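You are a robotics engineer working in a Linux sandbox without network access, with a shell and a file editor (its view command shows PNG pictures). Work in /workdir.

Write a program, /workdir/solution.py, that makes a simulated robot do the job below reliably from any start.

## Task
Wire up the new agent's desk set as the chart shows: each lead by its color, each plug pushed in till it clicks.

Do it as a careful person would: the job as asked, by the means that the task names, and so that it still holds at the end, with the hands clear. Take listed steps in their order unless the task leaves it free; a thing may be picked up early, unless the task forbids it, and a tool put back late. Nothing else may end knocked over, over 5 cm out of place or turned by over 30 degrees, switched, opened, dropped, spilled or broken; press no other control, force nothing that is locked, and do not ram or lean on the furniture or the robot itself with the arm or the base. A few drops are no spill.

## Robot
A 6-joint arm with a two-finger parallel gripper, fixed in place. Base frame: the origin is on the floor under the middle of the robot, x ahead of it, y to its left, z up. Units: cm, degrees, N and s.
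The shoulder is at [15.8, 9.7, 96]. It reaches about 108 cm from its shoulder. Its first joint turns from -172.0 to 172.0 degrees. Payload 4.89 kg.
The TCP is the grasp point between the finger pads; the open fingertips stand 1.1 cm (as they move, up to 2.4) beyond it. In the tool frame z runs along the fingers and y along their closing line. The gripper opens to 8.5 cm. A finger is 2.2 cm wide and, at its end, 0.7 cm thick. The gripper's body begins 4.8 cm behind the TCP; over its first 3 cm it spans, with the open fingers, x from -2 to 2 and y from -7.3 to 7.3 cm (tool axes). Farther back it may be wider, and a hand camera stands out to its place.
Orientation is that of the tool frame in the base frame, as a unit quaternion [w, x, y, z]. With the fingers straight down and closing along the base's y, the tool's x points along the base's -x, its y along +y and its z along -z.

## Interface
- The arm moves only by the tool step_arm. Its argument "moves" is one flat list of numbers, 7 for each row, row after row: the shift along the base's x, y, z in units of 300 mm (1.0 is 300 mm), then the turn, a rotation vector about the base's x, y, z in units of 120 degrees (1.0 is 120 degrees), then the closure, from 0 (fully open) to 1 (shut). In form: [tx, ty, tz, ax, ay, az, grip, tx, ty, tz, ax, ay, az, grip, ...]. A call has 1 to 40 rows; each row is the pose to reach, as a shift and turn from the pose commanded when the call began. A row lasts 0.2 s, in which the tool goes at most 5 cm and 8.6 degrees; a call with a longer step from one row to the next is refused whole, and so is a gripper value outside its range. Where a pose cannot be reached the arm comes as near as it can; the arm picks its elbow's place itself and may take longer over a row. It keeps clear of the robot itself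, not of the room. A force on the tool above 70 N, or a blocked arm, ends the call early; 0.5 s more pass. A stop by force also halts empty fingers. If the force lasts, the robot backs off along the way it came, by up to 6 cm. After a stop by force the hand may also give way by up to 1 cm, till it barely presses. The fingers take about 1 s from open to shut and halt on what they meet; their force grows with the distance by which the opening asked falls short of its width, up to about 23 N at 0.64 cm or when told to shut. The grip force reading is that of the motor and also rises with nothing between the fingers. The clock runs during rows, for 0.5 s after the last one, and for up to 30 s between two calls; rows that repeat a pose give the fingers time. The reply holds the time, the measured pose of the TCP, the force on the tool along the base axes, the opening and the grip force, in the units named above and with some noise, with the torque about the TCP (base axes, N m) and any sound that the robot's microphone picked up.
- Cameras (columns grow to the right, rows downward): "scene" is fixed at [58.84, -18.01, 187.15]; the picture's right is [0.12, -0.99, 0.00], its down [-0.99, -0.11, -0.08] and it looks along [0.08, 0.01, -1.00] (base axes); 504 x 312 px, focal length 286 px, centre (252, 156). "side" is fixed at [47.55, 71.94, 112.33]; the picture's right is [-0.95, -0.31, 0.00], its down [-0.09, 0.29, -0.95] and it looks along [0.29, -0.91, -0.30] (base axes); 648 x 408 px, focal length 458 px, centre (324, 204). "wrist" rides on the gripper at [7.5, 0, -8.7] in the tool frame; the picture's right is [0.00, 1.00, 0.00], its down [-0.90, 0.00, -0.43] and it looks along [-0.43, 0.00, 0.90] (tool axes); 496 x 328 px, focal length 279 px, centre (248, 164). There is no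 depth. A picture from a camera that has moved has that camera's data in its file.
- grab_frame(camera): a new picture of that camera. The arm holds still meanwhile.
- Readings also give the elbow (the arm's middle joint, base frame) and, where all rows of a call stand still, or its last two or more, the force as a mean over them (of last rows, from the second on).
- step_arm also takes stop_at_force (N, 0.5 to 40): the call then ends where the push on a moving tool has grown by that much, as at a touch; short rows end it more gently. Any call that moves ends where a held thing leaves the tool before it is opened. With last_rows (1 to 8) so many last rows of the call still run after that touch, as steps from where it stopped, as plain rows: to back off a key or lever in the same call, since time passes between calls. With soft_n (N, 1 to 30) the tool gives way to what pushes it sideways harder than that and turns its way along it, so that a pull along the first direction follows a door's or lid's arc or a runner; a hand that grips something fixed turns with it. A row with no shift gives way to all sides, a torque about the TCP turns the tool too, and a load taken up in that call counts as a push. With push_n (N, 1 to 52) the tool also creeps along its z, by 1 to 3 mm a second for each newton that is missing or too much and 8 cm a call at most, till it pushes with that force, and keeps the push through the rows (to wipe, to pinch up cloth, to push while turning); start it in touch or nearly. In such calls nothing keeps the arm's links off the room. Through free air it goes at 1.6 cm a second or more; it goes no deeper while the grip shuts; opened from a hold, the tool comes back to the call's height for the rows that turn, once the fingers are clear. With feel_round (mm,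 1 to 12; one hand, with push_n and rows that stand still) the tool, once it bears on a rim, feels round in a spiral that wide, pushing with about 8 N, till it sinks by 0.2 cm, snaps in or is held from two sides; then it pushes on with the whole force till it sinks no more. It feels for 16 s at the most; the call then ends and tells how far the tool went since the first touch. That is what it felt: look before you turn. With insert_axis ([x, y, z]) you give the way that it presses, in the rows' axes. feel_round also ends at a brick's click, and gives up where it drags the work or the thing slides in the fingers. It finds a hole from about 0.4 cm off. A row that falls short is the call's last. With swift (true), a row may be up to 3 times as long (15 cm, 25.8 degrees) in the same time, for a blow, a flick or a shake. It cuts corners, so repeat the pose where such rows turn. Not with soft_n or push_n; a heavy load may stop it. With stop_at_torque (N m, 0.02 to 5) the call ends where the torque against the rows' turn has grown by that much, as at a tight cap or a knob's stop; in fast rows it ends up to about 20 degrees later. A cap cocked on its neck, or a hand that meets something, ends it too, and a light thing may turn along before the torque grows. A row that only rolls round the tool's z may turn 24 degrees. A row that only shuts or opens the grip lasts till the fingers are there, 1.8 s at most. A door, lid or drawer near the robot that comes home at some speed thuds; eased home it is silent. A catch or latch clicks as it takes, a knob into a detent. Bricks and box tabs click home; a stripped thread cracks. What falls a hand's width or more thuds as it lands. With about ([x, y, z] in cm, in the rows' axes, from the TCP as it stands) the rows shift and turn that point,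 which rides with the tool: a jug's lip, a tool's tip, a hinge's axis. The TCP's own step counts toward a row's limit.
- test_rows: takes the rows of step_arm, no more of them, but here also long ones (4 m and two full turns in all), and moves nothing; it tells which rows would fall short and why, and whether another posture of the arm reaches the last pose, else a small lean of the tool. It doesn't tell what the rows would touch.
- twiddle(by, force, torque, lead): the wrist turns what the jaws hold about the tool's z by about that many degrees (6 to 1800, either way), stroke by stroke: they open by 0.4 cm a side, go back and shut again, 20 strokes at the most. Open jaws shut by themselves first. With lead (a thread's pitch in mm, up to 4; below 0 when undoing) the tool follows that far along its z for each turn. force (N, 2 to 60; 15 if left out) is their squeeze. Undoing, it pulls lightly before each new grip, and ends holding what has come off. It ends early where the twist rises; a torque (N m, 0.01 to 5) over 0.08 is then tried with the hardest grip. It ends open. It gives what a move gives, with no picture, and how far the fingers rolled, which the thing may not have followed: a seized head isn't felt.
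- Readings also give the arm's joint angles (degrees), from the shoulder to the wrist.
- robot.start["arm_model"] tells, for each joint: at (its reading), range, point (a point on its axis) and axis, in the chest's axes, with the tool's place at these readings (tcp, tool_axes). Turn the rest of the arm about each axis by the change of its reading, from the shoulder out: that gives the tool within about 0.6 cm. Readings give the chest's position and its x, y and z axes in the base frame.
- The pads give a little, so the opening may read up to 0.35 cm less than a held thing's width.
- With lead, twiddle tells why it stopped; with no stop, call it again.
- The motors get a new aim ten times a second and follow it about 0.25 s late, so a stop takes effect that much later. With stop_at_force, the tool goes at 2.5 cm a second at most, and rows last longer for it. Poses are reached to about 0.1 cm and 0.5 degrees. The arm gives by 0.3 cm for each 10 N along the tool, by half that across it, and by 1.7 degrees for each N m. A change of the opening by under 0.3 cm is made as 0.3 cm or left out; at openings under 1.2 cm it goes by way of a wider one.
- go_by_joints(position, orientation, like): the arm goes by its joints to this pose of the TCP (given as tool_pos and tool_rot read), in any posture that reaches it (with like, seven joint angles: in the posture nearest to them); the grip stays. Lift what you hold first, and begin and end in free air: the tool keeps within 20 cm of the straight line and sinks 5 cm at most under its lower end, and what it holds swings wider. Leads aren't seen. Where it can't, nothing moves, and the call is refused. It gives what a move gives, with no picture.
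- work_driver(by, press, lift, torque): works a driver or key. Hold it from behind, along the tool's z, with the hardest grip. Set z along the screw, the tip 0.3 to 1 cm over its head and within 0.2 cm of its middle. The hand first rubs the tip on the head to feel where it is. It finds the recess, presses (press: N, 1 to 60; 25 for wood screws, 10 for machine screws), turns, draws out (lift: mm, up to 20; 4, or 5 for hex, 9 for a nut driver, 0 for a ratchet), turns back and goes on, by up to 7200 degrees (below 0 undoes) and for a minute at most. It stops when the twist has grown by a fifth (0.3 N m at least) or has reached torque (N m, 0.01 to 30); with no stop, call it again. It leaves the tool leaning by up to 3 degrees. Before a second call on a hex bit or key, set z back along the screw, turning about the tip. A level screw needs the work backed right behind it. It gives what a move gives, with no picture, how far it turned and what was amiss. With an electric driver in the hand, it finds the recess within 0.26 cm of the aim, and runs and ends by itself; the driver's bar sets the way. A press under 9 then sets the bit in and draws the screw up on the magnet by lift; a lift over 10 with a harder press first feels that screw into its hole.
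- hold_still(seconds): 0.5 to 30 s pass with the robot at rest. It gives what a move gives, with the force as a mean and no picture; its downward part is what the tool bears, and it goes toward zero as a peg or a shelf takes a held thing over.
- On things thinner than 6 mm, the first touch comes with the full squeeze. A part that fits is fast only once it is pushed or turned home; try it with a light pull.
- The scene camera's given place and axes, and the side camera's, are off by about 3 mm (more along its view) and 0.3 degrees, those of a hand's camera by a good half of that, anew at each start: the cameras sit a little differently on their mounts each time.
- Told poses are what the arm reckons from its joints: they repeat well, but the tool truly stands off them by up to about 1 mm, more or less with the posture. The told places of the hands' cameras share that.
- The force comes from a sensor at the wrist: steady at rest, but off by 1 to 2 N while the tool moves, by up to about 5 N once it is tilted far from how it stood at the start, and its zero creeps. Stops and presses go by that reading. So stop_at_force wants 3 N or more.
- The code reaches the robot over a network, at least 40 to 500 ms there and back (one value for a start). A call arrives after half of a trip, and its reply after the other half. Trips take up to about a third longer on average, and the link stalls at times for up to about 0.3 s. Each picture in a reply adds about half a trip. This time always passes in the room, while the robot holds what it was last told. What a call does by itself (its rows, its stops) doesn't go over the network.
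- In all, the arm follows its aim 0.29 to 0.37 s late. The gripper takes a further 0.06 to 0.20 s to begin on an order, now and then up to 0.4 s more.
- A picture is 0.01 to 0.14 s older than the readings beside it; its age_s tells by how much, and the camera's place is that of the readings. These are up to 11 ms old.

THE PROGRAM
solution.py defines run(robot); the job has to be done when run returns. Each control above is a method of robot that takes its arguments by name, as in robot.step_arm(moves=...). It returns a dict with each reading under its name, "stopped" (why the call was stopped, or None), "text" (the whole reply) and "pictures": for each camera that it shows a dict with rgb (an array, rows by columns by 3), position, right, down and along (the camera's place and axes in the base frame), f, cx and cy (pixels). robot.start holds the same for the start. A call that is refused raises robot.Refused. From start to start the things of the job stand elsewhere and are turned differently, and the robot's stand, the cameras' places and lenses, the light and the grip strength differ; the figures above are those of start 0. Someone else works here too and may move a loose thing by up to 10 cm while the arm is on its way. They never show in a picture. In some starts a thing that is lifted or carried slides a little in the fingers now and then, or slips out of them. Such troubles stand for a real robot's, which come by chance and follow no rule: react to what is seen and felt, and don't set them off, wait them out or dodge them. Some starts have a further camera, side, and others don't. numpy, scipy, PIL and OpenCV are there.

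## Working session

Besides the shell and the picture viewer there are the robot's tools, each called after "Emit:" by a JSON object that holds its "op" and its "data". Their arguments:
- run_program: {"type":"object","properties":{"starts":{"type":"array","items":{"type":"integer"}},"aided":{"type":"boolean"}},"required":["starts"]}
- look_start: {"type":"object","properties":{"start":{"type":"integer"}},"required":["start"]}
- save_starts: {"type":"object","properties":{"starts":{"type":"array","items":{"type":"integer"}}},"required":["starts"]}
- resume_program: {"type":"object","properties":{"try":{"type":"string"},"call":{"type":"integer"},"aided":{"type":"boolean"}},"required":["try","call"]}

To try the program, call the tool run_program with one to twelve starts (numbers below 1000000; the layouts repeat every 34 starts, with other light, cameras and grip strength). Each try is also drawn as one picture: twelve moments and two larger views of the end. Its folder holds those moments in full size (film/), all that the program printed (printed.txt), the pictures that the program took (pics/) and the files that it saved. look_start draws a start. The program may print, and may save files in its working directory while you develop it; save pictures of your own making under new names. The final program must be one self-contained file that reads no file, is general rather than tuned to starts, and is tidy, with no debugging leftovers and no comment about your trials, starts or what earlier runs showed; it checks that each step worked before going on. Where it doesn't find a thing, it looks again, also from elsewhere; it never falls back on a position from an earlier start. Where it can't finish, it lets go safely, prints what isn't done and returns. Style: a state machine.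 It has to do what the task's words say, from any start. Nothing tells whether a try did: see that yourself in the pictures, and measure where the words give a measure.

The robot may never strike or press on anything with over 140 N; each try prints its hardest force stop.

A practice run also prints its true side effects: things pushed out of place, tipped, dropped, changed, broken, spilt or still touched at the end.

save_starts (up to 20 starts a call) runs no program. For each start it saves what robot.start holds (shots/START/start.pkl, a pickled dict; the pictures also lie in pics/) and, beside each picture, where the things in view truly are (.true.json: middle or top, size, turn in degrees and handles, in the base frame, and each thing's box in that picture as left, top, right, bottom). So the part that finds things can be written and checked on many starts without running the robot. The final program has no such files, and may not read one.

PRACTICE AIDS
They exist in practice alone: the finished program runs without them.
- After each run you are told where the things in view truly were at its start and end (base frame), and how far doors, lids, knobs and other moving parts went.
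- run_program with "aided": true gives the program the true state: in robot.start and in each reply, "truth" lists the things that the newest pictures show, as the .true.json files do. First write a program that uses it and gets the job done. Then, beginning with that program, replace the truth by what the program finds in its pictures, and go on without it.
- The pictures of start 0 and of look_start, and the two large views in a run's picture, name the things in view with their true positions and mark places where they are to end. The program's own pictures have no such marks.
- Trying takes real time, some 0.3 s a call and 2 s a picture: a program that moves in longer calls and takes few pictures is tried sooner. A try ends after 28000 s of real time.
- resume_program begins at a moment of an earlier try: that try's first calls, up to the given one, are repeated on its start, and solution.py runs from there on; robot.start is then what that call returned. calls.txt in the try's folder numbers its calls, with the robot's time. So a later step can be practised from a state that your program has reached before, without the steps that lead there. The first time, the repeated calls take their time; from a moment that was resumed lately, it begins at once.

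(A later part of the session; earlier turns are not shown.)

```bash
cd /workdir; cat src/b_see.py
```

```text
# ---------------------------------------------------------------- colours and the chart

FAINT = {"red": 0.30, "orange": 0.33, "yellow": 0.35, "green": 0.21, "blue": 0.24, "purple": 0.20}


def tints(rgb, white):
    """Each pixel's hue, strength of colour and channels, measured against the colour of a neutral ground."""
    level = cv2.GaussianBlur(rgb.astype(np.float32), (0, 0), 0.6)
    level *= 1.0 + 0.15 * np.clip((level - 244.0) / 10.0, 0.0, 1.0)  # allows for overexposure
    ratio = (level + 4.0) / (white + 4.0)
    red, green, blue = np.moveaxis(ratio / ratio.max(axis=2, keepdims=True), 2, 0)
    a, b = red - (green + blue) / 2, 0.866 * (green - blue)
    return np.degrees(np.arctan2(b, a)), np.hypot(a, b), ratio


def exceeds(values, limit):
    """A soft test: 0 well below the limit, 1 well above it."""
    return np.clip(0.5 + 1.7 * (values / limit - 1.0), 0.0, 1.0).astype(np.float32)


def colour_shares(rgb, white):
    """For each lead colour, how surely each pixel has it (0 to 1)."""
    hue, strength, ratio = tints(rgb, white)
    gaps = {colour: abs(wrap(hue - centre)) for colour, centre in HUES.items()}
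    nearest = np.minimum(np.min(list(gaps.values()), axis=0), 45.0)
    return {colour: exceeds(strength, FAINT[colour]) * (gap <= nearest) * (ratio.min(axis=2) < 0.95)
            * exceeds(ratio.max(axis=2), 0.5 if colour in ("orange", "yellow") else 0.1)
            for colour, gap in gaps.items()}


def shaded_share(rgb, white, colour):
    """How surely each pixel has a colour, in deep shade too; a like colour may be taken for it."""
    hue, strength, _ = tints(rgb, white)
    strongly, within = (1.4, 28.0) if HUES[colour] < 90.0 else (1.1, 42.0)
    return exceeds(strength, strongly * FAINT[colour]) * (abs(wrap(hue - HUES[colour])) < within)


def read_chart(view):
    """The chart's colour for each port from left to right, or None if this view doesn't show all of it."""
    rgb = view.rgb[::-1, ::-1]
    on_set = view.project(upright_grid(np.array([46.0, -41.0]), np.array([DEVICE_TOP])))
    light = cv2.GaussianBlur(rgb[..., 2], (0, 0), 1.0)
    light[int(np.clip(len(rgb) - on_set[..., 1].max(), 0, len(rgb))):] = 0
    paper = (light > 0.6 * np.percentile(light, 97)).astype(np.uint8)
    closed = cv2.morphologyEx(paper, cv2.MORPH_CLOSE, np.ones((5, 5)))
    count, parts, sizes, _ = cv2.connectedComponentsWithStats(closed)
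    if count < 2:
        return None
    sheet = parts == 1 + np.argmax(sizes[1:, cv2.CC_STAT_AREA])
    white = np.median(rgb[sheet & (paper > 0)], axis=0).astype(np.float32)
    sheet = cv2.erode(ndimage.binary_fill_holes(sheet).astype(np.uint8), np.ones((5, 5))) > 0
    ends = []
    for colour, share in colour_shares(rgb, white).items():
        inked = cv2.morphologyEx(((share > 0.5) & sheet).astype(np.uint8), cv2.MORPH_OPEN, np.ones((5, 3)))
        _, parts, sizes, _ = cv2.connectedComponentsWithStats(inked)
        signs = []
        for part in 1 + np.argsort(-sizes[1:, cv2.CC_STAT_AREA])[:2]:
            rows, columns = np.nonzero(parts == part)
            signs.append((columns[rows < rows.min() + 5].mean(), rows.min(), colour))
        if len(signs) < 2:
            return None
        ends += signs
    ends.sort()
    columns, rows, wiring = zip(*ends)
    in_a_row = np.ptp(rows - np.polyval(np.polyfit(columns, rows, 1), columns)) < 0.05 * np.ptp(columns)
    kinds_match = all(len({port.kind for port, own in zip(PORTS, wiring) if own == colour}) == 1 for colour in HUES)
    return list(wiring) if in_a_row and kinds_match else None


# ---------------------------------------------------------------- the hand's shape

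def fingertip_reach(opening):
    """How far the fingertips stand beyond the TCP."""
    return np.sqrt(5.7 ** 2 - (opening / 2 - 0.4) ** 2) - 3.25


def fingertip_drop(pitch):
    """How far the nearly shut fingertips reach below the TCP."""
    return 2.42 * np.cos(np.radians(pitch)) + 1.1 * np.sin(np.radians(pitch))


def finger_slices(opening):
    """A finger with its links in the tool frame: for each z, the half depth in x and the inner and outer y."""
    half, tip = opening / 2, fingertip_reach(opening)
    return [(tip, 1.15, half, half + 0.75), (tip - 1.2, 1.15, half, half + 1.1), (tip - 3.0, 1.4, half, half + 2.1),
            (tip - 4.5, 2.0, half, half + 3.0), (-5.5, 2.0, 0.5, 6.3 + 0.12 * opening), (-8.0, 2.0, 0.0, 7.0)]


def hand_points(opening):
    """Points on the outside of the gripper, the camera and the wrist, in the tool frame."""
    slices = np.array(finger_slices(opening))
    slices = np.concatenate([np.linspace(a, b, 4) for a, b in zip(slices, slices[1:])])
    points = [(sx * depth, sy * outer, z) for z, depth, _, outer in slices for sx in (-1, 1) for sy in (-1, 0, 1)]
    points += [(4.2 * np.cos(a), 4.2 * np.sin(a), z) for a in np.arange(12) * np.pi / 6 for z in (-8.0, -12.0, -17.0)]
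    points += [(x, y, z) for x in (6.0, 10.0) for y in (-1.8, 1.8) for z in (-7.5, -12.0)]
    points += [(-5.0, y, z) for y in (-2.0, 2.0) for z in (-7.0, -11.0)]
    return np.array(points)


def hidden_by_fingers(view, opening):
    hidden = np.zeros(view.grey.shape, np.uint8)
    slices = finger_slices(opening)[:-1]
    for side in (-1.0, 1.0):
        for pair in zip(slices, slices[1:]):
            corners = [(x, side * y, z) for z, depth, *ys in pair for x in (-depth, depth) for y in ys]
            cv2.fillConvexPoly(hidden, cv2.convexHull(np.round(view.project_tool(corners)).astype(np.int32)), 1)
    return cv2.dilate(hidden, np.ones((5, 5))) > 0


# ---------------------------------------------------------------- the leads on the table

class Plug(namedtuple("Plug", "colour kind x y yaw fit", defaults=[0.0])):
    """A plug lying on the table: its body's middle, the way its tip points and how well its outline fits."""

    @property
    def frame(self):
        return Frame((self.x, self.y, 0.0), self.yaw)

    @property
    def place(self):
        return np.array([self.x, self.y])

    def along(self, distance):
        return self.place + np.multiply.outer(distance, heading(self.yaw)[:2])

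    def parts(self):
        return [self.frame.to_base(part + (0.0, 0.0, self.kind.height / 2)) for part in plug_parts(self.kind)]


def box_corners(back, front, width, height):
    return np.array([(x, y * width / 2, z * height / 2) for x in (back, front) for y in (-1, 1) for z in (-1, 1)])


def plug_parts(kind):
    """The corners of a plug's body, strain relief and tip about the body's middle, x toward the tip."""
    ring = np.array([(0.0, np.cos(a), np.sin(a)) for a in np.arange(8) * np.pi / 4])
    relief = np.concatenate([0.4 * ring - (BODY / 2, 0, 0), 0.27 * ring - (BODY / 2 + RELIEF, 0, 0)])
    body = np.concatenate([box_corners(-BODY / 2, BODY / 2, kind.width - 0.16, kind.height - 0.16),
                           box_corners(0.08 - BODY / 2, BODY / 2 - 0.08, kind.width - 0.04, kind.height - 0.04)])
    return body, relief, box_corners(BODY / 2, BODY / 2 + kind.tip, *kind.hole)


def seated_middle(port):
    return np.array([-BODY / 2 - SEATED_GAP, port.y, PORT_HEIGHT])


class Patch:
    """A part of a picture in which outlines are drawn at three times its resolution."""
    ZOOM = 3

    def __init__(self, view, middle, radius):
        self.view, self.scale = view, view.focal / max((middle - view.position) @ view.axes[2], 5.0)
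        self.corner = np.round(view.project(middle) - radius * self.scale)
        self.size = int(2 * radius * self.scale) * self.ZOOM

    def cut(self, image):
        steps = np.arange(self.size, dtype=np.float32) / self.ZOOM
        columns, rows = np.meshgrid(steps + np.float32(self.corner[0]), steps + np.float32(self.corner[1]))
        return cv2.remap(image.astype(np.float32), columns, rows, cv2.INTER_LINEAR)

    def fill(self, *solids):
        drawn = np.zeros((self.size, self.size), np.uint8)
        for corners in solids:
            pixels = np.round((self.view.project(corners) - self.corner) * self.ZOOM * 16).astype(np.int32)
            cv2.fillConvexPoly(drawn, cv2.convexHull(pixels), 1, shift=4)
        return drawn


def mean_over(image, mask):
    return float((image * mask).sum() / max(mask.sum(), 1))


def climb(score, start, steps):
    """Maximise a score from a start, with first steps of the given sizes."""
    simplex = np.asarray(start, float) + np.vstack([np.zeros(len(steps)), np.diag(steps)])
    return optimize.minimize(lambda x: -score(x), start, method="Nelder-Mead",
                             options={"initial_simplex": simplex, "xatol": 0.01, "fatol": 1.0, "maxfev": 120}).x


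def flat_grid(xs, ys, height):
    x, y = np.meshgrid(xs, ys, indexing="ij")
    return np.stack([x, y, np.full_like(x, height)], axis=-1)


CELL = 0.2
MAP_X, MAP_Y = np.arange(TABLE_FRONT - 2.0, 0.0, CELL), np.arange(TABLE_RIGHT, TABLE_LEFT, CELL)


class TableView:
    """The colours on the table in one view that is placed in the desk frame."""

    def __init__(self, view, opening, plugged):
        self.view = view
        rows, columns = np.indices(view.grey.shape)
        rays = view.rays(np.stack([columns, rows], axis=-1))
        distance = view.position[2] / np.maximum(-rays[..., 2], 0.05)
        x, y = (view.position[axis] + distance * rays[..., axis] for axis in (0, 1))
        clear = ~hidden_by_fingers(view, opening) & (x > TABLE_FRONT) & (y > TABLE_RIGHT) & (y < TABLE_LEFT)
        table = clear & (x < -0.8)
        self.white = np.median(view.rgb[table | ~table.any()], axis=0).astype(np.float32)
        size = int(min(5.0 * view.focal / view.position[2], 121)) | 1
        ground = np.where(table[..., None], view.rgb, self.white).astype(np.uint8)
        ground = cv2.medianBlur(cv2.copyMakeBorder(ground, *[size] * 4, cv2.BORDER_REFLECT), size)
        shares = colour_shares(view.rgb, ground[size:-size, size:-size].astype(np.float32))
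        self.shown = (clear & (x < 0.3)).astype(np.float32)
        self.loose = self.shown * self.outside(
            box_corners(-BODY / 2 - RELIEF, BODY / 2, port.kind.width + 0.3, port.kind.height + 0.3)
            + seated_middle(port) for port in plugged)
        coloured = exceeds(tints(view.rgb, self.white)[1], 0.2)
        self.shares = {colour: np.minimum(share, coloured) * self.loose for colour, share in shares.items()}
        self.anything = np.max(list(self.shares.values()), axis=0)
        self.clutter = (self.anything > 0.7).astype(np.float32)

    def outside(self, solids):
        mask = np.ones(self.view.grey.shape, np.float32)
        for corners in solids:
            cv2.fillConvexPoly(mask, cv2.convexHull(np.round(self.view.project(corners)).astype(np.int32)), 0.0)
        return mask

    def guesses(self, colour, kind, count):
        """Rough poses at which the colour has the shape of a plug with its cord."""
        share = self.view.sample(self.shares[colour], flat_grid(MAP_X, MAP_Y, 0.7 * kind.height))
        rows, columns = np.nonzero(cv2.blur(share, (5, 5)) > 0.5)
        if not len(rows):
            return []
        top, left = max(rows.min() - 25, 0), max(columns.min() - 25, 0)
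        share = share[top:rows.max() + 25, left:columns.max() + 25]
        x, y = np.meshgrid(np.arange(-22, 23) * CELL, np.arange(-22, 23) * CELL, indexing="ij")
        yaws, scores = np.arange(-180.0, 180.0, 10.0), []
        for yaw in yaws:
            cos, sin, _ = heading(yaw)
            ahead, aside = x * cos + y * sin, abs(y * cos - x * sin)
            body = (abs(ahead) < BODY / 2) & (aside < kind.width / 2)
            cord = (ahead < -BODY / 2) & (ahead > -BODY / 2 - 2.6) & (aside < 0.25)
            margin = (ahead < BODY / 2 + 1.0) & (ahead > -BODY / 2 - 1.2) & (aside < kind.width / 2 + 0.8)
            margin &= np.where(ahead < -BODY / 2 - 0.3, aside > 0.5, aside > kind.width / 2 + 0.2)
            beyond = (abs(ahead - BODY / 2 - kind.tip - 0.7) < 0.5) & (aside < 0.5)
            kernel = sum(weight * part / part.sum() for weight, part in
                         ((1.0, body), (0.3, cord), (-0.7, margin), (-0.3, beyond)))
            scores.append(cv2.filter2D(share, -1, kernel.astype(np.float32), borderType=cv2.BORDER_CONSTANT))
        best, best_yaw, found = np.max(scores, axis=0), np.argmax(scores, axis=0), []
        for _ in range(count):
            row, column = np.unravel_index(np.argmax(best), best.shape)
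            if best[row, column] < 0.55:
                break
            found.append(Plug(colour, kind, MAP_X[top + row], MAP_Y[left + column], yaws[best_yaw[row, column]]))
            cv2.circle(best, (int(column), int(row)), int(1.2 / CELL), 0.0, -1)
        return found

    def fit(self, guess):
        """The pose near a guess at which the plug's outline best covers its colour."""
        patch = Patch(self.view, np.array([guess.x, guess.y, guess.kind.height / 2]), 4.0)
        own, shown = patch.cut(self.shares[guess.colour]), patch.cut(self.loose)
        other = patch.cut(self.anything) - own
        evidence = own - (shown - own - other)

        def posed(pose):
            return guess._replace(x=pose[0], y=pose[1], yaw=wrap(20.0 * pose[2]))

        def score(pose):
            body, relief, tip = posed(pose).parts()
            solid = patch.fill(body, relief)
            mirrored = own * (patch.fill(tip) > solid)  # a metal tip takes on the body's colour
            return float((evidence * solid).sum() + 0.7 * mirrored.sum())

        pose = climb(score, (guess.x, guess.y, guess.yaw / 20.0), (0.3, 0.3, 0.3))
        plug = posed(climb(score, pose, (-0.1, -0.1, -0.15)))
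        body, relief, tip = (patch.fill(part) for part in plug.parts())
        gap = cv2.distanceTransform(1 - (body | relief | tip), cv2.DIST_L2, 3) / (patch.scale * Patch.ZOOM)
        covered = own + 0.5 * other
        fit = 0.75 * mean_over(covered, body) + 0.25 * mean_over(covered, relief > body)
        fit -= mean_over(own, (gap > 0.15) & (gap < 0.6)) + 0.1 * mean_over(own, tip > body)
        return plug._replace(fit=fit - 0.25 * (1.0 - len(self.cord(plug, 3.0)) / 6.0))

    def plugs(self, colour, kind):
        fitted = [self.fit(guess) for guess in self.guesses(colour, kind, 4)]
        fitted += [self.fit(plug._replace(yaw=plug.yaw + 180.0)) for plug in fitted if 0.15 < plug.fit < 0.75]
        return distinct(plug for plug in fitted if plug.fit > 0.4)

    def beside(self, plug):
        """The picture of all that is coloured, but for this plug."""
        return self.clutter * cv2.erode(self.outside(plug.parts()), np.ones((3, 3)))

    def alike(self, colour):
        """The picture of a colour and of those that a thin cord of it may be taken for."""
        return np.max([share for other, share in self.shares.items() if abs(HUES[other] - HUES[colour]) < 30.0], axis=0)

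    def foreign(self, colour):
        """The picture of all that surely has another colour than this."""
        return self.clutter * (self.alike(colour) < 0.3)

    def cords_meet(self, plugs, other):
        """Whether the cord between two plugs lies across a cord of another colour."""
        def stretches(share):
            _, parts, sizes, _ = cv2.connectedComponentsWithStats((share > 0.6).astype(np.uint8))
            return ((sizes[:, cv2.CC_STAT_AREA] > 100)[parts] & (parts > 0)).astype(np.uint8)

        own = self.shares[plugs[0].colour] * self.outside(part for plug in plugs for part in plug.parts())
        return np.count_nonzero(cv2.dilate(stretches(own), np.ones((9, 9))) & stretches(self.shares[other])) > 8

    def share_within(self, image, frame, xs, ys, height):
        """The mean of an image over a level rectangle in a frame."""
        grid = flat_grid(np.linspace(*xs, 14), np.linspace(*ys, 10), height)
        return float(self.view.sample(image, frame.to_base(grid)).mean())

    def cord(self, plug, length):
        """Frames along a plug's cord, as far as it can be followed, each heading toward the plug."""
        place, yaw, frames, lost = np.append(plug.along(-BODY / 2 - RELIEF), CORD), plug.yaw, [], 0
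        bends, own = np.arange(-30.0, 31.0, 5.0), np.maximum(self.shares[plug.colour], 0.8 * self.alike(plug.colour))
        while len(frames) * 0.5 < length and lost < 4:
            ways = np.array([heading(yaw + bend) for bend in bends])
            ahead = place - ways[:, None] * np.linspace(0.3, 1.6, 8)[:, None]
            across = np.cross(ways, (0.0, 0.0, 0.1))[:, None]
            scores = sum(self.view.sample(own, ahead + side * across).mean(axis=1) / 3 for side in (-1, 0, 1))
            scores -= abs(bends) / 300.0
            lost = lost + 1 if scores.max() < 0.25 else 0
            yaw += bends[np.argmax(scores)]
            place = place - 0.5 * heading(yaw)
            frames.append(Frame((place[0], place[1], 0.0), wrap(yaw)))
        return frames[:len(frames) - lost]


def distinct(plugs):
    """The best fitting of any plugs that would share a place."""
    kept = []
    for plug in sorted(plugs, key=lambda plug: -plug.fit):
        if all(overlap(plug, other) < 0.2 for other in kept):
            kept.append(plug)
    return kept


def overlap(plug, other):
    """The share of a plug's length that lies within another plug."""
    ahead, aside, _ = other.frame.from_base(plug.frame.to_base(np.outer(np.linspace(-2.3, 2.3, 12), (1, 0, 0)))).T
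    return np.mean((abs(ahead) < BODY / 2 + 1.0) & (abs(aside) < 0.7 * other.kind.width))


def rear_offset(view, colour, white, kind, middle, yaw=0.0):
    """How far a level plug's rear stands ahead and to the left of where it is expected, and how well it fits."""
    frame = Frame(middle, yaw)
    patch = Patch(view, frame.origin, 3.5)
    own, (body, relief, _) = patch.cut(shaded_share(view.rgb, white, colour)), plug_parts(kind)
    window = patch.fill(frame.to_base(box_corners(-BODY / 2 - RELIEF, -0.6, kind.width + 0.6, kind.height)))
    parts = body, relief, box_corners(-5.0, 0.0, CORD, 0.0)

    def error(offset):
        return mean_over(abs(own - patch.fill(*(frame.to_base(part + (*offset, 0.0)) for part in parts))), window)

    ahead = left = 0.0
    for _ in range(2):
        left = min(np.arange(-0.8, 0.81, 0.04), key=lambda left: error((ahead, left)))
        ahead = min(np.arange(-1.2, 1.21, 0.04), key=lambda ahead: error((ahead, left)))
    sight = frame.from_base(view.position)
    trust = min(sight[2] / np.hypot(*sight[:2]) / 0.55, 1.0)  # a shallow view tells little about the distance
    return float(trust * ahead), float(left), 1.0 - error((ahead, left))
```

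```bash
cd /workdir; cat src/c_plan.py src/d_arm.py; cat dbg.py; cat ed.py; cat mk.sh
```

```text
# ---------------------------------------------------------------- planning

PITCHES = (18.0, 25.0, 32.0, 40.0, 48.0)  # the steep ones reach farther; at the last the camera just clears the table
SKIMMING, LOW_GRIP, HIGH_GRIP, CARRYING = 0.08, 0.12, 0.5, 6.0  # heights of the fingertips over the table
BEHIND_LOOPS = -19.5  # a plug that lies farther from the devices is clear of the cords that are plugged in
NEAR_PLUG = 3.0  # a cord that crosses within so much of a plug would be caught on it
HOOK_END, REARMOST = -38.5, -23.5  # how far back a lead's loop, and a plug, may be drawn

Grip = namedtuple("Grip", "pose opening on_cord cost")


def hand_over(frame, height, pitch, ahead=0.0):
    """The pose whose nearly shut fingertips stand at a height over a frame's origin."""
    back = 2.42 * np.sin(np.radians(pitch)) + 0.1 - max(pitch - PITCHES[0], 0.0) / 90.0
    return Pose(*frame.to_base((ahead - back, 0.0, height + fingertip_drop(pitch))), frame.yaw, pitch)


def carried_along(pose, old, new):
    """Where a hand's pose goes when the plug that it holds goes from an old frame to a new one."""
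    position = new.to_base(old.from_base(pose.position))
    return Pose(*position, wrap(pose.yaw + new.yaw - old.yaw), pose.pitch, pose.roll)


def seating_pose(grip_pose, plug, port):
    """The hand's pose at which a plug, taken from the table at grip_pose, sits home in its port."""
    return carried_along(grip_pose, plug.frame, Frame(seated_middle(port) + (0.0, 0.0, 0.05 - plug.kind.height / 2)))


def pose_at_port(port, pitch):
    """The hand's pose at which the fingers cover both sides of a plug that sits home in a port."""
    return hand_over(Frame(seated_middle(port)), -port.kind.height / 2 - 0.35, pitch, -0.15)


def hand_is_clear(pose, opening, plugged):
    """Whether the hand keeps off the devices, their plate, the chart and the plugs that are in."""
    x, y, z = (pose.position + hand_points(opening) @ pose.axes.T).T
    limit = np.select([z < DEVICE_FOOT, z < DEVICE_TOP + 0.5, z < 19.0], [-1.1, -0.25, 0.5], 7.0)
    struck = (x > limit) & (y > PORTS[-1].y - 7.0) & (y < PORTS[0].y + 7.0)
    for port in plugged:
        struck |= (x > -BODY - RELIEF - 0.5) & (abs(y - port.y) < port.kind.width / 2 + 0.3) & (z < PORT_HEIGHT + 1.0)
    return not struck.any()


def way_down_is_clear(pose, opening, plugged):
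    return all(hand_is_clear(pose.moved(up=up), opening, plugged) for up in (0.0, 2.5, 5.0))


def under_fingers(table, image, frame, ahead, inner, outer):
    """How much of the ground that each finger sweeps is taken up."""
    return [table.share_within(image, frame, (ahead - 1.25, ahead + 1.2), (side * inner, side * outer), 0.3)
            for side in (-1.0, 1.0)]


def plugs_in_the_way(plugs, frame, ahead, outer):
    """Whether any of the plugs lies where the fingers come down."""
    for plug in plugs:
        line = plug.along(np.linspace(-BODY / 2 - 0.5, BODY / 2 + plug.kind.tip - 0.3, 9))
        x, y, _ = frame.from_base(np.column_stack([line, np.zeros(len(line))])).T
        if np.any((abs(x - ahead) < 1.1 + plug.kind.width / 2) & (abs(y) < outer + plug.kind.width / 2)):
            return True
    return False


def crossings(plug, table, length):
    """How far behind a plug's middle other cords lie over it, or over so much of its cord."""
    foreign, backs = table.foreign(plug.colour), np.arange(-0.7, 2.4, 0.5)
    places = [(Frame((*plug.along(-back), 0.0), plug.yaw), plug.kind.height if back < 1.5 else CORD) for back in backs]
    places += [(frame, CORD) for frame in table.cord(plug, length)]
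    return [backs[0] + 0.5 * number for number, (frame, height) in enumerate(places)
            if table.share_within(foreign, frame, (-0.25, 0.25), (-0.1, 0.1), height) > 0.3]


def body_grips(plug, table, others, plugged):
    """The ways to take a plug by its body, the best first."""
    beside, half, grips = table.beside(plug), plug.kind.width / 2, []
    foreign, crossed = table.foreign(plug.colour), bool(crossings(plug, table, NEAR_PLUG))
    for ahead in (0.0, -0.35, -0.7, 0.2):
        on_top = table.share_within(foreign, plug.frame, (max(ahead - 1.2, -1.1), min(ahead + 1.2, 1.1)),
                                    (0.2 - half, half - 0.2), plug.kind.height + 0.1)
        for gap in (0.6, 0.35):
            outer = half + gap + 0.85
            if plugs_in_the_way(others, plug.frame, ahead, outer):
                continue
            taken = max(under_fingers(table, beside, plug.frame, ahead, half + 0.1, outer))
            crowded = taken > 0.03
            cost = 0.6 * abs(ahead) + (0.6 - gap) + crowded * (4.6 + 3.0 * taken) + 7.0 * (crossed or on_top > 0.1)
            for pitch in PITCHES:
                pose = hand_over(plug.frame, HIGH_GRIP if crowded else LOW_GRIP, pitch, ahead)
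                if way_down_is_clear(pose, 2 * (half + gap), plugged):
                    grips.append(Grip(pose, 2 * (half + gap), False, cost + (pitch - PITCHES[0]) / 20.0))
    return sorted(grips, key=lambda grip: grip.cost)


def cord_grips(plug, table, others, plugged):
    """The ways to take a plug by its cord, the best first."""
    grips, crossed = [], max(crossings(plug, table, NEAR_PLUG), default=0.0)
    for number, frame in list(enumerate(table.cord(plug, 12.0)))[2:]:
        if frame.origin[0] < TABLE_FRONT + 2.0 or plugs_in_the_way(others, frame, 0.0, 1.5):
            continue
        taken = max(under_fingers(table, table.clutter, frame, 0.0, 0.45, 1.5))
        taken += table.share_within(table.foreign(plug.colour), frame, (-1.2, 1.2), (-0.3, 0.3), 0.3)
        cost = 4.0 + 0.1 * number + 20.0 * taken + 7.0 * (BODY / 2 + RELIEF + 0.5 * number < crossed)
        for pitch in (6.0, 18.0, 32.0):
            pose = hand_over(frame, SKIMMING, pitch)
            if way_down_is_clear(pose, 1.6, plugged):
                grips.append(Grip(pose, 1.6, True, cost + pitch / 30.0))
    return sorted(grips, key=lambda grip: grip.cost)


def expected_cord(first, second):
    """Points along a cord that joins two plugs."""
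    ends = [plug.along(-BODY / 2 - RELIEF) for plug in (first, second)]
    t = np.linspace(0.0, 1.0, 40)[:, None]
    for pull in np.arange(2.0, 26.0):
        near, far = (plug.along(-BODY / 2 - RELIEF - pull) for plug in (first, second))
        curve = (1 - t) ** 3 * ends[0] + 3 * t * (1 - t) ** 2 * near + 3 * t ** 2 * (1 - t) * far + t ** 3 * ends[1]
        if np.linalg.norm(np.diff(curve, axis=0), axis=1).sum() > CORD_LENGTH - 2 * RELIEF:
            break
    return curve


def plug_in(port, colour):
    return Plug(colour, port.kind, *seated_middle(port)[:2], 0.0)


def lies_in_loop(plugs, ports):
    """Whether a loose lead lies where the cord between two ports hangs."""
    loop = expected_cord(*(plug_in(port, None) for port in ports))
    outline = np.vstack([(0.0, ports[0].y), loop, (0.0, ports[1].y)]).astype(np.float32)
    points = [plug.place for plug in plugs] + list(expected_cord(*plugs))
    return any(cv2.pointPolygonTest(outline, (float(x), float(y)), True) > -3.0 for x, y in points)


def trouble_of_pull(plugs, ports):
    """The cost of drawing a lead back: by how far it has to go, and how far from its ports it then lies."""
    x, y = np.mean([plug.place for plug in plugs], axis=0)
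    return 5.0 + 0.1 * x + 0.1 * abs(y - np.mean([port.y for port in ports]))


def next_move(ends, ports):
    """The sighting and port to begin with, so that the lead's two ends never cross, which would twist the cord."""
    if len(ends) == 1:
        return ends[0], min(ports, key=lambda port: abs(port.y - ends[0].plug.y))
    first, second = (end.plug for end in ends)
    way = heading(first.yaw) + heading(second.yaw) + (0.3, 0.0, 0.0)
    left, right = ends if way[0] * (first.y - second.y) > way[1] * (first.x - second.x) else ends[::-1]
    if ports[0].y - right.plug.y > left.plug.y - ports[1].y:
        return left, ports[0]
    return right, ports[1]


def leg_points(plug, table):
    """Points 0.5 cm apart along the first 14 cm of a plug's cord, straight on where it isn't seen."""
    frames = [Frame((*plug.along(-BODY / 2 - RELIEF), 0.0), plug.yaw)] + table.cord(plug, 14.0)
    unseen = [frames[-1].to_base((-0.5 * k, 0.0, 0.0)) for k in range(1, 30 - len(frames))]
    return np.array([frame.origin for frame in frames] + unseen)


def hook_path(ends):
    """Frames from within a loose lead's loop to behind it; none if the fingers would catch another cord there."""
    legs = [leg_points(*end) for end in ends]
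    middle, gaps = np.mean(legs, axis=0), np.linalg.norm(legs[0] - legs[1], axis=1)
    ahead = middle[0] - middle[-1]
    yaw = float(np.clip(np.degrees(np.arctan2(ahead[1], ahead[0])), -45.0, 45.0))
    frames = [Frame(point, yaw) for point in middle]
    frames += [Frame((x, middle[-1][1], 0.0)) for x in np.arange(HOOK_END, middle[-1][0] - 1.0, 1.5)[::-1]]

    def taken(images, frame):
        return max(table.share_within(image, frame, (-1.6, 1.6), (-1.2, 1.2), height)
                   for (_, table), image in zip(ends, images) for height in (0.3, 1.5))

    foreign, clutter = [table.foreign(plug.colour) for plug, table in ends], [table.clutter for _, table in ends]
    first = max([number + 1 for number, frame in enumerate(frames) if taken(foreign, frame) > 0.02], default=0)
    entries = [(20.0 * taken(clutter, frames[number]) + max(3.6 - gaps[number], 0.0) + 0.02 * abs(number - 20), number)
               for number in range(first, 27)]
    cost, entry = min(entries, default=(np.inf, 0))
    return frames[entry:len(middle):3] + frames[len(middle):] if cost < 1.5 else []


def clear_spot(near, colour, table, port, others, plugged):
    """A frame on the table where a plug can be laid down and taken again by its body."""
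    taken, spots = table.foreign(colour), []
    for x in np.arange(-6.0, -21.5, -1.0):
        for y in np.arange(-14.0, 14.1, 1.0) + near.y:
            spot = Frame((x, y, 0.0))
            pose = hand_over(spot, LOW_GRIP, PITCHES[0])
            if plugs_in_the_way(others, spot, 0.0, 3.0) or not way_down_is_clear(pose, 3.0, plugged):
                continue
            unseen = 1.0 - table.share_within(table.shown, spot, (-3.0, 3.0), (-2.6, 2.6), 0.3)
            cost = 60.0 * table.share_within(taken, spot, (-3.0, 3.0), (-2.6, 2.6), 0.3) + 5.0 * unseen
            spots.append((cost + 0.08 * np.hypot(x - near.x, y - near.y) + 0.04 * np.hypot(x + 7.0, y - port.y), x, y))
    return Frame((*min(spots)[1:], 0.0)) if spots else Frame((-12.0, near.y, 0.0))


# ---------------------------------------------------------------- the arm

Sound = namedtuple("Sound", "word y")


class Arm:
    """The robot's arm and wrist camera, worked in a given frame."""

    def __init__(self, robot):
        self.robot, self.frame, self.reading = robot, Frame(), robot.start
        self.mount, self.opening, self.sounds = np.zeros(3), FULL_OPENING, []

    @property
    def pose(self):
        w, x, y, z = self.reading["tool_rot"]
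        axes = self.frame.axes.T @ Rotation.from_quat([x, y, z, w]).as_matrix()
        return Pose.of(self.frame.from_base(self.reading["tool_pos"]), axes)

    @property
    def width(self):
        return float(self.reading["grip_width"])

    @property
    def force(self):
        return np.array(self.reading.get("mean force", self.reading["force"]), float) @ self.frame.axes

    def rows(self, start, poses):
        rows = []
        for pose in poses:
            shift = self.frame.axes @ (pose.position - start.position)
            twist = self.frame.axes @ Rotation.from_matrix(pose.axes @ start.axes.T).as_rotvec(degrees=True)
            rows += [*(shift / 30.0), *(twist / 120.0), 1.0 - self.opening / FULL_OPENING]
        return [float(value) for value in rows]

    def note(self, reply):
        """Keep what the microphone picked up, with the place along the desk at which the hand was."""
        self.sounds += [Sound(word, self.pose.y) for word in str(reply.get("heard") or "").replace(",", " ").split()]
        return reply

    def call(self, rows, **options):
        """One call of step_arm; tells whether it ran to its end."""
        self.reading = self.note(self.robot.step_arm(moves=rows, **options))
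        return not self.reading["stopped"]

    def rest(self):
        """Stand still for a moment, for a steady reading of the force."""
        self.call(self.rows(self.pose, [self.pose] * 2))

    def move(self, *path, step=4.0, hold=1, opening=None, **options):
        """Go through the poses in rows of at most the given step; tells whether the last was reached."""
        self.opening = self.opening if opening is None else opening
        poses, last = [], self.pose
        for goal in path:
            change = np.subtract(goal, last)
            count = int(max(np.linalg.norm(change[:3]) / step, np.linalg.norm(change[3:]) / 7.0)) + 1
            poses += [Pose(*(np.add(last, change * k / count))) for k in range(1, count + 1)]
            last = goal
        while poses:
            part, poses = poses[:22], poses[22:]
            if not self.call(self.rows(self.pose, part + part[-1:] * (0 if poses else hold)), **options):
                return False
        return True

    def set_opening(self, opening):
        self.opening, pose = opening, self.pose
        self.call(self.rows(pose, [pose] * 4))

    def reaches(self, pose):
        return "would fall short" not in self.robot.test_rows(moves=self.rows(self.pose, [pose]))

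    def picture(self):
        return self.note(self.robot.grab_frame(camera="wrist"))["pictures"]["wrist"]

    def view(self):
        return View(self.picture(), self.mount, self.frame)


# ================= development hooks
import pickle as _pk, time as _tm, traceback as _tb
_LOG=[]; _N=[0]; _RESUME=None
def _f(p): return '('+' '.join('%.2f'%v for v in p)+')'
def _p(p): return '%s(%.1f %.1f %.0f f%.2f)'%(p.colour[:3],p.x,p.y,p.yaw,p.fit)
_call=Arm.call
def _c(self,rows,**o):
    r=_call(self,rows,**o)
    if self.reading['stopped'] or self.reading.get('heard') or _N[0] in('unthread','find_hole','press_home','regrip'):
        print('      call',_f(self.pose[:3]),'F',_f(self.force),'w',self.width,o.get('stop_at_force'),(self.reading['stopped'] or '')[:70],self.reading.get('heard') or '')
    return r
Arm.call=_c
_so=Arm.set_opening
def _s(self,o):
    z=self.pose.z-fingertip_drop(self.pose.pitch); _so(self,o)
    if o==0 or _N[0]=='grasp': print('      fingers %.1f at z %.2f -> z %.2f w %.2f F %s'%(o,z,self.pose.z-fingertip_drop(self.pose.pitch),self.width,_f(self.force)))
Arm.set_opening=_s
_pic=Arm.picture
def _pi(self):
    p=_pic(self); _LOG.append(dict(tag=_N[0],pic=p,mount=self.mount,frame=(self.frame.origin,self.frame.yaw),width=self.width,pose=tuple(self.pose),t=self.reading['time_s'],plugged=[q.name for q in _J[0].plugged],plug=_J[0].plug and tuple(_J[0].plug[2:])+(_J[0].plug.colour,))); return p
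Arm.picture=_pi
_ao=rear_offset
def rear_offset(view,colour,white,kind,middle,yaw=0.):
    r=_ao(view,colour,white,kind,middle,yaw); print('      rear y=%.1f %.2f %.2f fit %.2f'%(middle[1],*r)); return r
_J=[None]
def _run(self):
    _J[0]=self; state=self.locate_set; seq=[]
    if _RESUME:
        self.arm.frame=Frame(*_RESUME['frame']); self.arm.mount=np.array(_RESUME['mount']); self.plugged={p:0 for p in PORTS if p.name in _RESUME['plugged']}
        self.colours=dict(zip(PORTS,'red red green green blue yellow blue yellow purple orange purple orange'.split())); self.pitches={p:self.least_pitch(p) for p in PORTS}; state=self.survey
    try:
        while state:
            n=state.__name__; _N[0]=n; t=_tm.process_time(); state=state(); a=self.arm
            x=''
            if n=='sight_ports': x=_f(a.frame.origin)+' %.2f mount '%a.frame.yaw+_f(a.mount)+str([int(p) for p in self.pitches.values()][-4:])
            if n=='survey': x=' '.join(_p(p) for p,_ in self.loose)
            if n=='choose' and self.plug: x='%s -> %s then %s'%(_p(self.plug),self.port.name,state.__name__)
            if n=='make_room': x=' '.join(_p(p) for p,_ in self.lead)+' end '+_f(a.pose[:2])+' '+state.__name__
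            if n=='inspect' and state.__name__!='grasp': x=_p(self.plug)+' NOT TAKEN'
            elif n=='inspect': x='%s -> %s grip %s cord=%s open %.1f cost %.1f'%(_p(self.plug),self.port.name,_f(self.grip.pose[:5]),self.grip.on_cord,self.grip.opening,self.grip.cost)
            if n=='grasp': x='tipz %.2f w %.2f %s'%(self.grip.pose.z-fingertip_drop(self.grip.pose.pitch),a.width,'FAILED' if state.__name__=='survey' else '')
            if n=='carry': x='seat '+_f(self.seat[:5])+' w %.2f'%a.width
            print('%.0f #%d %s [%.1fs] %s'%(a.reading['time_s'],len(_LOG),n,_tm.process_time()-t,x),flush=True); seq.append(n)
    except Exception: print(_tb.format_exc())
    finally:
        _pk.dump(_LOG,open('log.pkl','wb'))
        print(' '*2400+'\nSUMMARY t=%.0f plugged %d'%(self.arm.reading['time_s'],len(self.plugged)),{k:seq.count(k) for k in('make_room','inspect','grasp','draw_out','unthread','carry','find_hole','regrip','lay_down','recover') if k in seq},[s.word for s in self.arm.sounds if s.word!='snap'])
Wiring.run=_run
def sub(f,a,b):
    s=open(f).read(); assert s.count(a)==1,(f,a,s.count(a)); open(f,'w').write(s.replace(a,b))
def between(f,a,b,new):
    s=open(f).read(); i=s.index(a); j=s.index(b,i) if b else len(s); open(f,'w').write(s[:i]+new+s[j:])
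A,B,C,D,J=['src/%s.py'%n for n in('a_model','b_see','c_plan','d_arm','e_job')]
#!/bin/bash
cd /workdir; cat src/[a-z]_*.py > sol.py
if [ "$1" = dev ]; then cat sol.py dbg.py > solution.py; fi
if [ "$1" = final ]; then cp sol.py solution.py; fi
```

```bash
cd /workdir; ./mk.sh; time python t13.py 2>&1 | tail -80
```

```text
/workdir/t13.py:11: RuntimeWarning: Mean of empty slice.
  return xs[np.argmax(drop*near)], share[max(i-15,0):i].mean()
numpy/_core/_methods.py:144: RuntimeWarning: invalid value encountered in divide
  ret = ret.dtype.type(ret / rcount)
/workdir/t13.py:13: RuntimeWarning: Mean of empty slice.
  i=np.argmax(np.cumsum(share-0.25)); return xs[i], share[max(i-15,0):i].mean()
0 red 92 [-0.31 -0.21 -0.12 -0.1  -0.06 -0.01 -0.  ] [0.03 0.06 0.18 0.3  0.72]
0 orange 89 [-0.26 -0.21 -0.12 -0.07 -0.04  0.01  0.03] [-0.03  0.05  0.15  0.24  0.27]
0 yellow 95 [-0.23 -0.19 -0.13 -0.1  -0.07 -0.02  0.01] [0.   0.02 0.15 0.24 0.27]
0 green 87 [-0.24 -0.2  -0.12 -0.08 -0.06  0.01  0.03] [0.   0.03 0.15 0.25 0.33]
0 blue 91 [-0.27 -0.2  -0.02  1.33  1.45  1.53  1.57] [-1.44 -1.42 -1.26  0.24  0.27]
0 purple 89 [-0.28 -0.19 -0.1  -0.07 -0.04 -0.01  0.05] [-0.03  0.    0.09  0.22  0.27]
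1 red 92 [-0.46 -0.3  -0.2  -0.14 -0.1  -0.03 -0.  ] [0.03 0.09 0.21 0.36 0.72]
1 orange 89 [-0.25 -0.2  -0.12 -0.06 -0.02  0.03  0.08] [-0.03  0.    0.12  0.24  0.3 ]
1 yellow 95 [-0.23 -0.18 -0.12 -0.09 -0.06  0.01  0.03] [0.   0.03 0.12 0.24 0.27]
1 green 87 [-0.32 -0.28 -0.18 -0.15 -0.12 -0.05 -0.02] [0.06 0.09 0.21 0.36 0.39]
1 blue 91 [-0.27 -0.09  0.02  1.38  1.54  1.63  1.66] [-1.5  -1.5  -1.38  0.13  0.27]
1 purple 89 [-0.37 -0.27 -0.16 -0.09 -0.04  0.01  0.04] [-0.03  0.    0.12  0.31  0.36]
2 red 92 [-0.31 -0.21 -0.12 -0.1  -0.06 -0.01 -0.  ] [0.03 0.06 0.18 0.3  0.72]
2 orange 89 [-0.54 -0.23 -0.12 -0.07 -0.04  0.01  0.03] [-0.03  0.05  0.15  0.24  0.54]
2 yellow 95 [-0.23 -0.19 -0.13 -0.1  -0.07 -0.02  0.01] [0.   0.02 0.15 0.24 0.27]
2 green 87 [-0.24 -0.2  -0.12 -0.08 -0.06  0.01  0.03] [0.   0.03 0.15 0.25 0.33]
2 blue 91 [-1.07 -1.02 -0.08 -0.01  0.05  0.18  1.53] [-1.41 -0.22  0.09  1.03  1.11]
2 purple 89 [-1.   -0.84 -0.11 -0.07 -0.04 -0.01  0.05] [-0.03  0.    0.09  0.85  0.96]
79 63 blu p18 rear 0.12 front [0.03 0.03 0.03] dz -0.01 1 1
82 34 gre p18 rear 0.12 front [0.09 0.12 0.09] dz -0.01 1 1
82 99 blu p18 rear 0.20 front [0.12 0.09 0.12] dz 0.00 1 1
87 37 gre p18 rear -0.52 front [-0.42 -0.39 -0.42] dz -0.04 1 1
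89 61 gre p18 rear 0.44 front [0.33 0.39 0.33] dz 0.04 1 1
105 33 pur p25 rear 0.20 front [0.3  0.42 0.33] dz -0.04 1 0
105 38 ora p48 rear 0.23 front [ 0.09 -0.15  1.29] dz 0.05 1 0
108 38 gre p18 rear 0.12 front [0.12 0.15 0.12] dz 0.01 1 1
117 52 red p25 rear 0.12 front [0.15 0.18 0.15] dz -0.01 1 0
118 68 pur p40 rear 0.11 front [1.02 1.26 0.93] dz 0.05 1 0
120 44 blu p18 rear 0.16 front [-1.38 -1.5   0.09] dz 0.09 1 1
123 69 gre p18 rear 0.20 front [0.18 0.21 0.18] dz 0.04 1 1
123 78 red p18 rear 0.00 front [-0.18 -0.09 -0.18] dz 0.12 3 2
125 12 ora p48 rear 0.12 front [-1.44 -1.5   0.99] dz 0.03 1 0
125 31 pur p25 rear 0.04 front [0.12 0.18 0.12] dz -0.00 1 0
127 36 ora p32 rear 0.17 front [0.09 0.06 1.35] dz -0.02 1 0
127 48 pur p18 rear -0.12 front [0.24 0.33 0.24] dz 0.04 6 0
128 48 ora p32 rear 0.30 front [0.33 0.27 0.33] dz 0.01 1 0
133 15 ora p18 rear 0.08 front [0.27 0.24 0.27] dz 0.07 2 0
504411 88 gre p18 rear 0.52 front [0.39 0.45 0.39] dz 0.09 1 1
504411 96 red p18 rear -0.04 front [-0.42 -0.33 -0.42] dz -0.02 5 2
519813 63 gre p18 rear 0.32 front [0.27 0.36 0.27] dz 0.05 1 1
531048 67 yel p18 rear 0.04 front [0.18 0.18 0.18] dz -0.03 3 1
56239 33 pur p25 rear 0.12 front [0.24 0.33 0.24] dz 0.01 1 0
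56239 38 ora p48 rear 0.23 front [-0.36 -0.48  0.96] dz -0.01 1 0
56239 53 red p18 rear -0.08 front [0.24 0.3  0.24] dz -0.23 1 1
56239 57 blu p18 rear 0.00 front [-0.12 -0.15 -0.12] dz 0.11 3 0
56239 69 gre p18 rear 0.12 front [0.09 0.15 0.09] dz -0.05 1 1
566794 94 gre p40 rear 0.19 front [0.63 0.84 0.81] dz -0.03 1 0
571339 33 pur p25 rear 0.08 front [0.18 0.27 0.18] dz -0.02 1 0
571339 38 ora p48 rear 0.29 front [0.69 0.45 1.11] dz -0.03 2 0
624649 100 blu p18 rear -0.12 front [-0.06  0.    0.  ] dz -0.18 1 1
643962 34 pur p18 rear 0.36 front [0.06 0.15 0.06] dz 0.15 10 0
643962 39 pur p18 rear 0.48 front [0.   0.06 0.  ] dz 0.22 1 1
643962 44 pur p18 rear 0.40 front [-0.06  0.   -0.06] dz 0.17 1 1
real	0m49.285s
user	0m45.674s
sys	0m3.746s
```

```bash
cd /workdir; grep -v '^\s*$' runs/018_start643962/printed.txt | sed -n '95,175p' | cut -c1-170
```

```text
      call (-3.71 -28.31 6.05) F (1.10 0.50 -0.60) w 1.68 8.0  
      call (-3.16 -28.30 6.04) F (-0.40 0.50 -1.10) w 1.68 13.0 stopped in row 10: the force on the tool changed by as much as was ask 
      call (-3.65 -28.23 6.05) F (1.90 0.40 -0.50) w 1.68 None  
      call (-3.74 -28.20 5.63) F (1.00 0.30 -0.30) w 1.68 8.0  
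      call (-2.92 -28.28 5.77) F (-11.12 1.01 2.53) w 1.68 13.0 stopped in row 12: the force on the tool changed by as much as was ask 
349 #34 find_hole [0.0s] 
      call (-2.93 -28.29 5.77) F (-0.94 0.06 -0.69) w 1.68 None  
      call (-2.90 -28.32 5.77) F (-1.90 0.80 0.40) w 1.68 17.06032535594938 stopped in row 7: the force on the tool changed by as much as was aske 
      call (-2.93 -28.28 5.77) F (-1.51 0.32 0.66) w 1.68 None  
      call (-2.88 -28.32 5.79) F (-1.00 0.30 0.90) w 1.68 21.489975315442464 stopped in row 8: the force on the tool changed by as much as was aske 
      call (-2.91 -28.28 5.77) F (-1.88 -0.04 1.00) w 1.68 None  
      call (-3.78 -28.30 5.72) F (2.10 0.30 -1.20) w 1.68 25.0  
360 #34 press_home [0.0s] 
      call (-3.76 -28.51 5.61) F (1.40 0.10 -0.20) w 1.68 8.0  
      call (-3.13 -28.47 5.66) F (-0.50 0.40 -0.90) w 1.68 13.0 stopped in row 10: the force on the tool changed by as much as was ask 
      call (-3.71 -28.52 5.68) F (0.80 0.50 -0.60) w 1.68 None  
      call (-3.70 -28.40 5.04) F (1.80 0.70 -0.70) w 1.68 8.0  
      call (-3.67 -28.23 5.03) F (1.40 0.10 -0.40) w 1.68 8.0  
      call (-3.70 -28.39 5.06) F (1.30 -0.10 -1.20) w 1.68 8.0  
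      call (-3.10 -28.41 5.03) F (-0.20 -0.20 -1.00) w 1.68 13.0 stopped in row 10: the force on the tool changed by as much as was ask 
      call (-3.68 -28.44 5.04) F (1.00 0.30 -0.80) w 1.68 None  
      call (-3.69 -28.28 4.82) F (1.30 0.50 -0.50) w 1.68 8.0  
      call (-3.75 -28.33 4.83) F (1.30 0.80 -0.80) w 1.68 8.0  
      call (-3.12 -28.35 4.80) F (-0.50 0.50 -0.30) w 1.68 13.0 stopped in row 11: the force on the tool changed by as much as was ask 
      call (-3.70 -28.37 4.79) F (1.80 -0.50 -0.40) w 1.68 None  
      call (-3.67 -28.36 6.24) F (0.80 0.50 -1.10) w 1.68 8.0  
      call (-3.12 -28.34 6.24) F (0.30 0.10 -0.80) w 1.68 13.0 stopped in row 10: the force on the tool changed by as much as was ask 
      call (-3.72 -28.36 6.21) F (1.10 0.10 -0.60) w 1.68 None  
385 #34 find_hole [0.0s] 
398 #34 lay_down [0.5s] 
408 #37 survey [2.3s] red(-8.0 28.6 -14 f0.89) red(-9.5 22.8 -14 f0.87) yel(-5.2 5.6 35 f0.87) yel(-8.8 10.5 35 f0.86) gre(-10.3 40.4 -30 f0.82) gre(-7.3 45.6 -29 f0.76) 
408 #37 choose [0.8s] pur(-5.8 -28.4 -2 f0.84) -> light USB then inspect
414 #38 inspect [0.5s] pur(-5.9 -28.3 -3 f0.87) -> light USB grip (-6.70 -28.26 2.76 -3.06 18.00) cord=False open 2.9 cost 0.0
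      fingers 1.5 at z 0.10 -> z 0.09 w 1.68 F (1.35 0.56 0.18)
      fingers 0.0 at z 0.09 -> z 0.09 w 1.68 F (1.37 0.55 0.21)
425 #38 grasp [0.0s] tipz 0.09 w 1.68 
      rear y=-28.3 0.48 0.04 fit 0.95
432 #39 carry [0.2s] seat (-2.33 -28.31 5.59 0.00 18.30) w 1.68
      call (-2.68 -28.34 5.76) F (-7.52 1.45 4.57) w 1.68 13.0  
436 #39 find_hole [0.0s] 
      call (-2.67 -28.34 5.78) F (-1.00 0.60 2.20) w 1.68 10.777904119966706 stopped in row 5: the force on the tool changed by as much as was aske 
      call (-2.70 -28.32 5.76) F (-1.72 -0.41 3.14) w 1.68 None  
      call (-2.65 -28.34 5.81) F (-0.90 -0.20 2.70) w 1.68 21.58042017341555 stopped in row 8: the force on the tool changed by as much as was aske 
      call (-2.65 -28.34 5.81) F (-0.69 -0.06 2.52) w 1.68 None  
443 #39 press_home [0.0s] 
The plug in the light USB port is not surely home; pressing it again.
      call (-2.61 -28.35 5.76) F (0.33 0.38 0.25) w 3.68 None  
      call (-2.82 -28.32 5.10) F (1.70 -0.40 0.20) w 3.68 5.0  
      call (-2.81 -28.31 5.06) F (1.09 -0.25 0.15) w 0.0 None  
      fingers 0.0 at z 2.46 -> z 2.42 w 0.00 F (1.09 -0.25 0.15)
449 #39 regrip [0.0s] 
The purple lead has slipped out of the fingers; looking for it.
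452 #39 recover [0.0s] 
462 #42 survey [2.2s] red(-8.0 28.7 -13 f0.88) red(-9.5 22.8 -13 f0.87) yel(-5.2 5.6 35 f0.87) yel(-8.8 10.5 36 f0.87) gre(-10.3 40.4 -28 f0.82) gre(-7.4 45.7 -29 f0.76) 
462 #42 choose [0.8s] pur(-3.5 -28.4 -6 f0.87) -> light USB then inspect
469 #43 inspect [0.5s] pur(-3.7 -28.4 -7 f0.90) -> light USB grip (-4.51 -28.32 2.76 -6.57 18.00) cord=False open 2.9 cost 0.0
      fingers 1.5 at z 0.11 -> z 0.12 w 1.71 F (1.34 0.15 0.49)
      fingers 0.0 at z 0.12 -> z 0.13 w 1.68 F (1.30 0.14 0.45)
480 #43 grasp [0.0s] tipz 0.13 w 1.68 
      rear y=-28.2 0.40 0.00 fit 0.95
486 #44 carry [0.2s] seat (-2.28 -28.31 5.62 0.00 17.97) w 1.68
      call (-3.91 -28.33 5.59) F (1.10 0.90 0.30) w 1.68 8.0  
      call (-2.72 -28.35 5.77) F (0.10 1.00 2.30) w 1.68 13.0 stopped in row 13: the force on the tool changed by as much as was ask 
491 #44 find_hole [0.0s] 
      call (-2.75 -28.36 5.77) F (0.11 1.12 2.47) w 1.68 None  
      call (-2.61 -28.34 5.83) F (-0.20 0.20 2.80) w 1.68 18.009704273350785 stopped in row 8: the force on the tool changed by as much as was aske 
      call (-2.62 -28.34 5.83) F (-0.16 0.46 2.69) w 1.68 None  
      call (-2.55 -28.38 5.89) F (-0.80 0.90 2.40) w 1.71 22.74059439832897 stopped in row 8: the force on the tool changed by as much as was aske 
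      call (-2.56 -28.38 5.89) F (-0.12 0.80 2.50) w 1.71 None  
500 #44 press_home [0.0s] 
The plug in the light USB port is not surely home; pressing it again.
      call (-2.48 -28.43 5.78) F (0.88 0.55 0.46) w 3.68 None  
      call (-2.76 -28.24 5.11) F (1.20 0.40 0.40) w 3.68 5.0  
      call (-2.77 -28.24 5.11) F (1.31 0.63 0.15) w 0.0 None  
      fingers 0.0 at z 2.47 -> z 2.47 w 0.00 F (1.31 0.63 0.15)
506 #44 regrip [0.0s] 
The purple lead has slipped out of the fingers; looking for it.
510 #44 recover [0.0s] 
519 #47 survey [2.0s] red(-8.1 28.7 -14 f0.89) red(-9.5 22.9 -13 f0.87) yel(-5.2 5.6 35 f0.87) yel(-8.8 10.5 35 f0.86) gre(-10.3 40.5 -28 f0.81) gre(-7.3 45.6 -29 f0.75) 
519 #47 choose [0.7s] pur(-3.6 -28.7 -6 f0.86) -> light USB then inspect
526 #48 inspect [0.5s] pur(-3.7 -28.6 -6 f0.90) -> light USB grip (-4.51 -28.54 2.76 -5.89 18.00) cord=False open 2.9 cost 0.0
```

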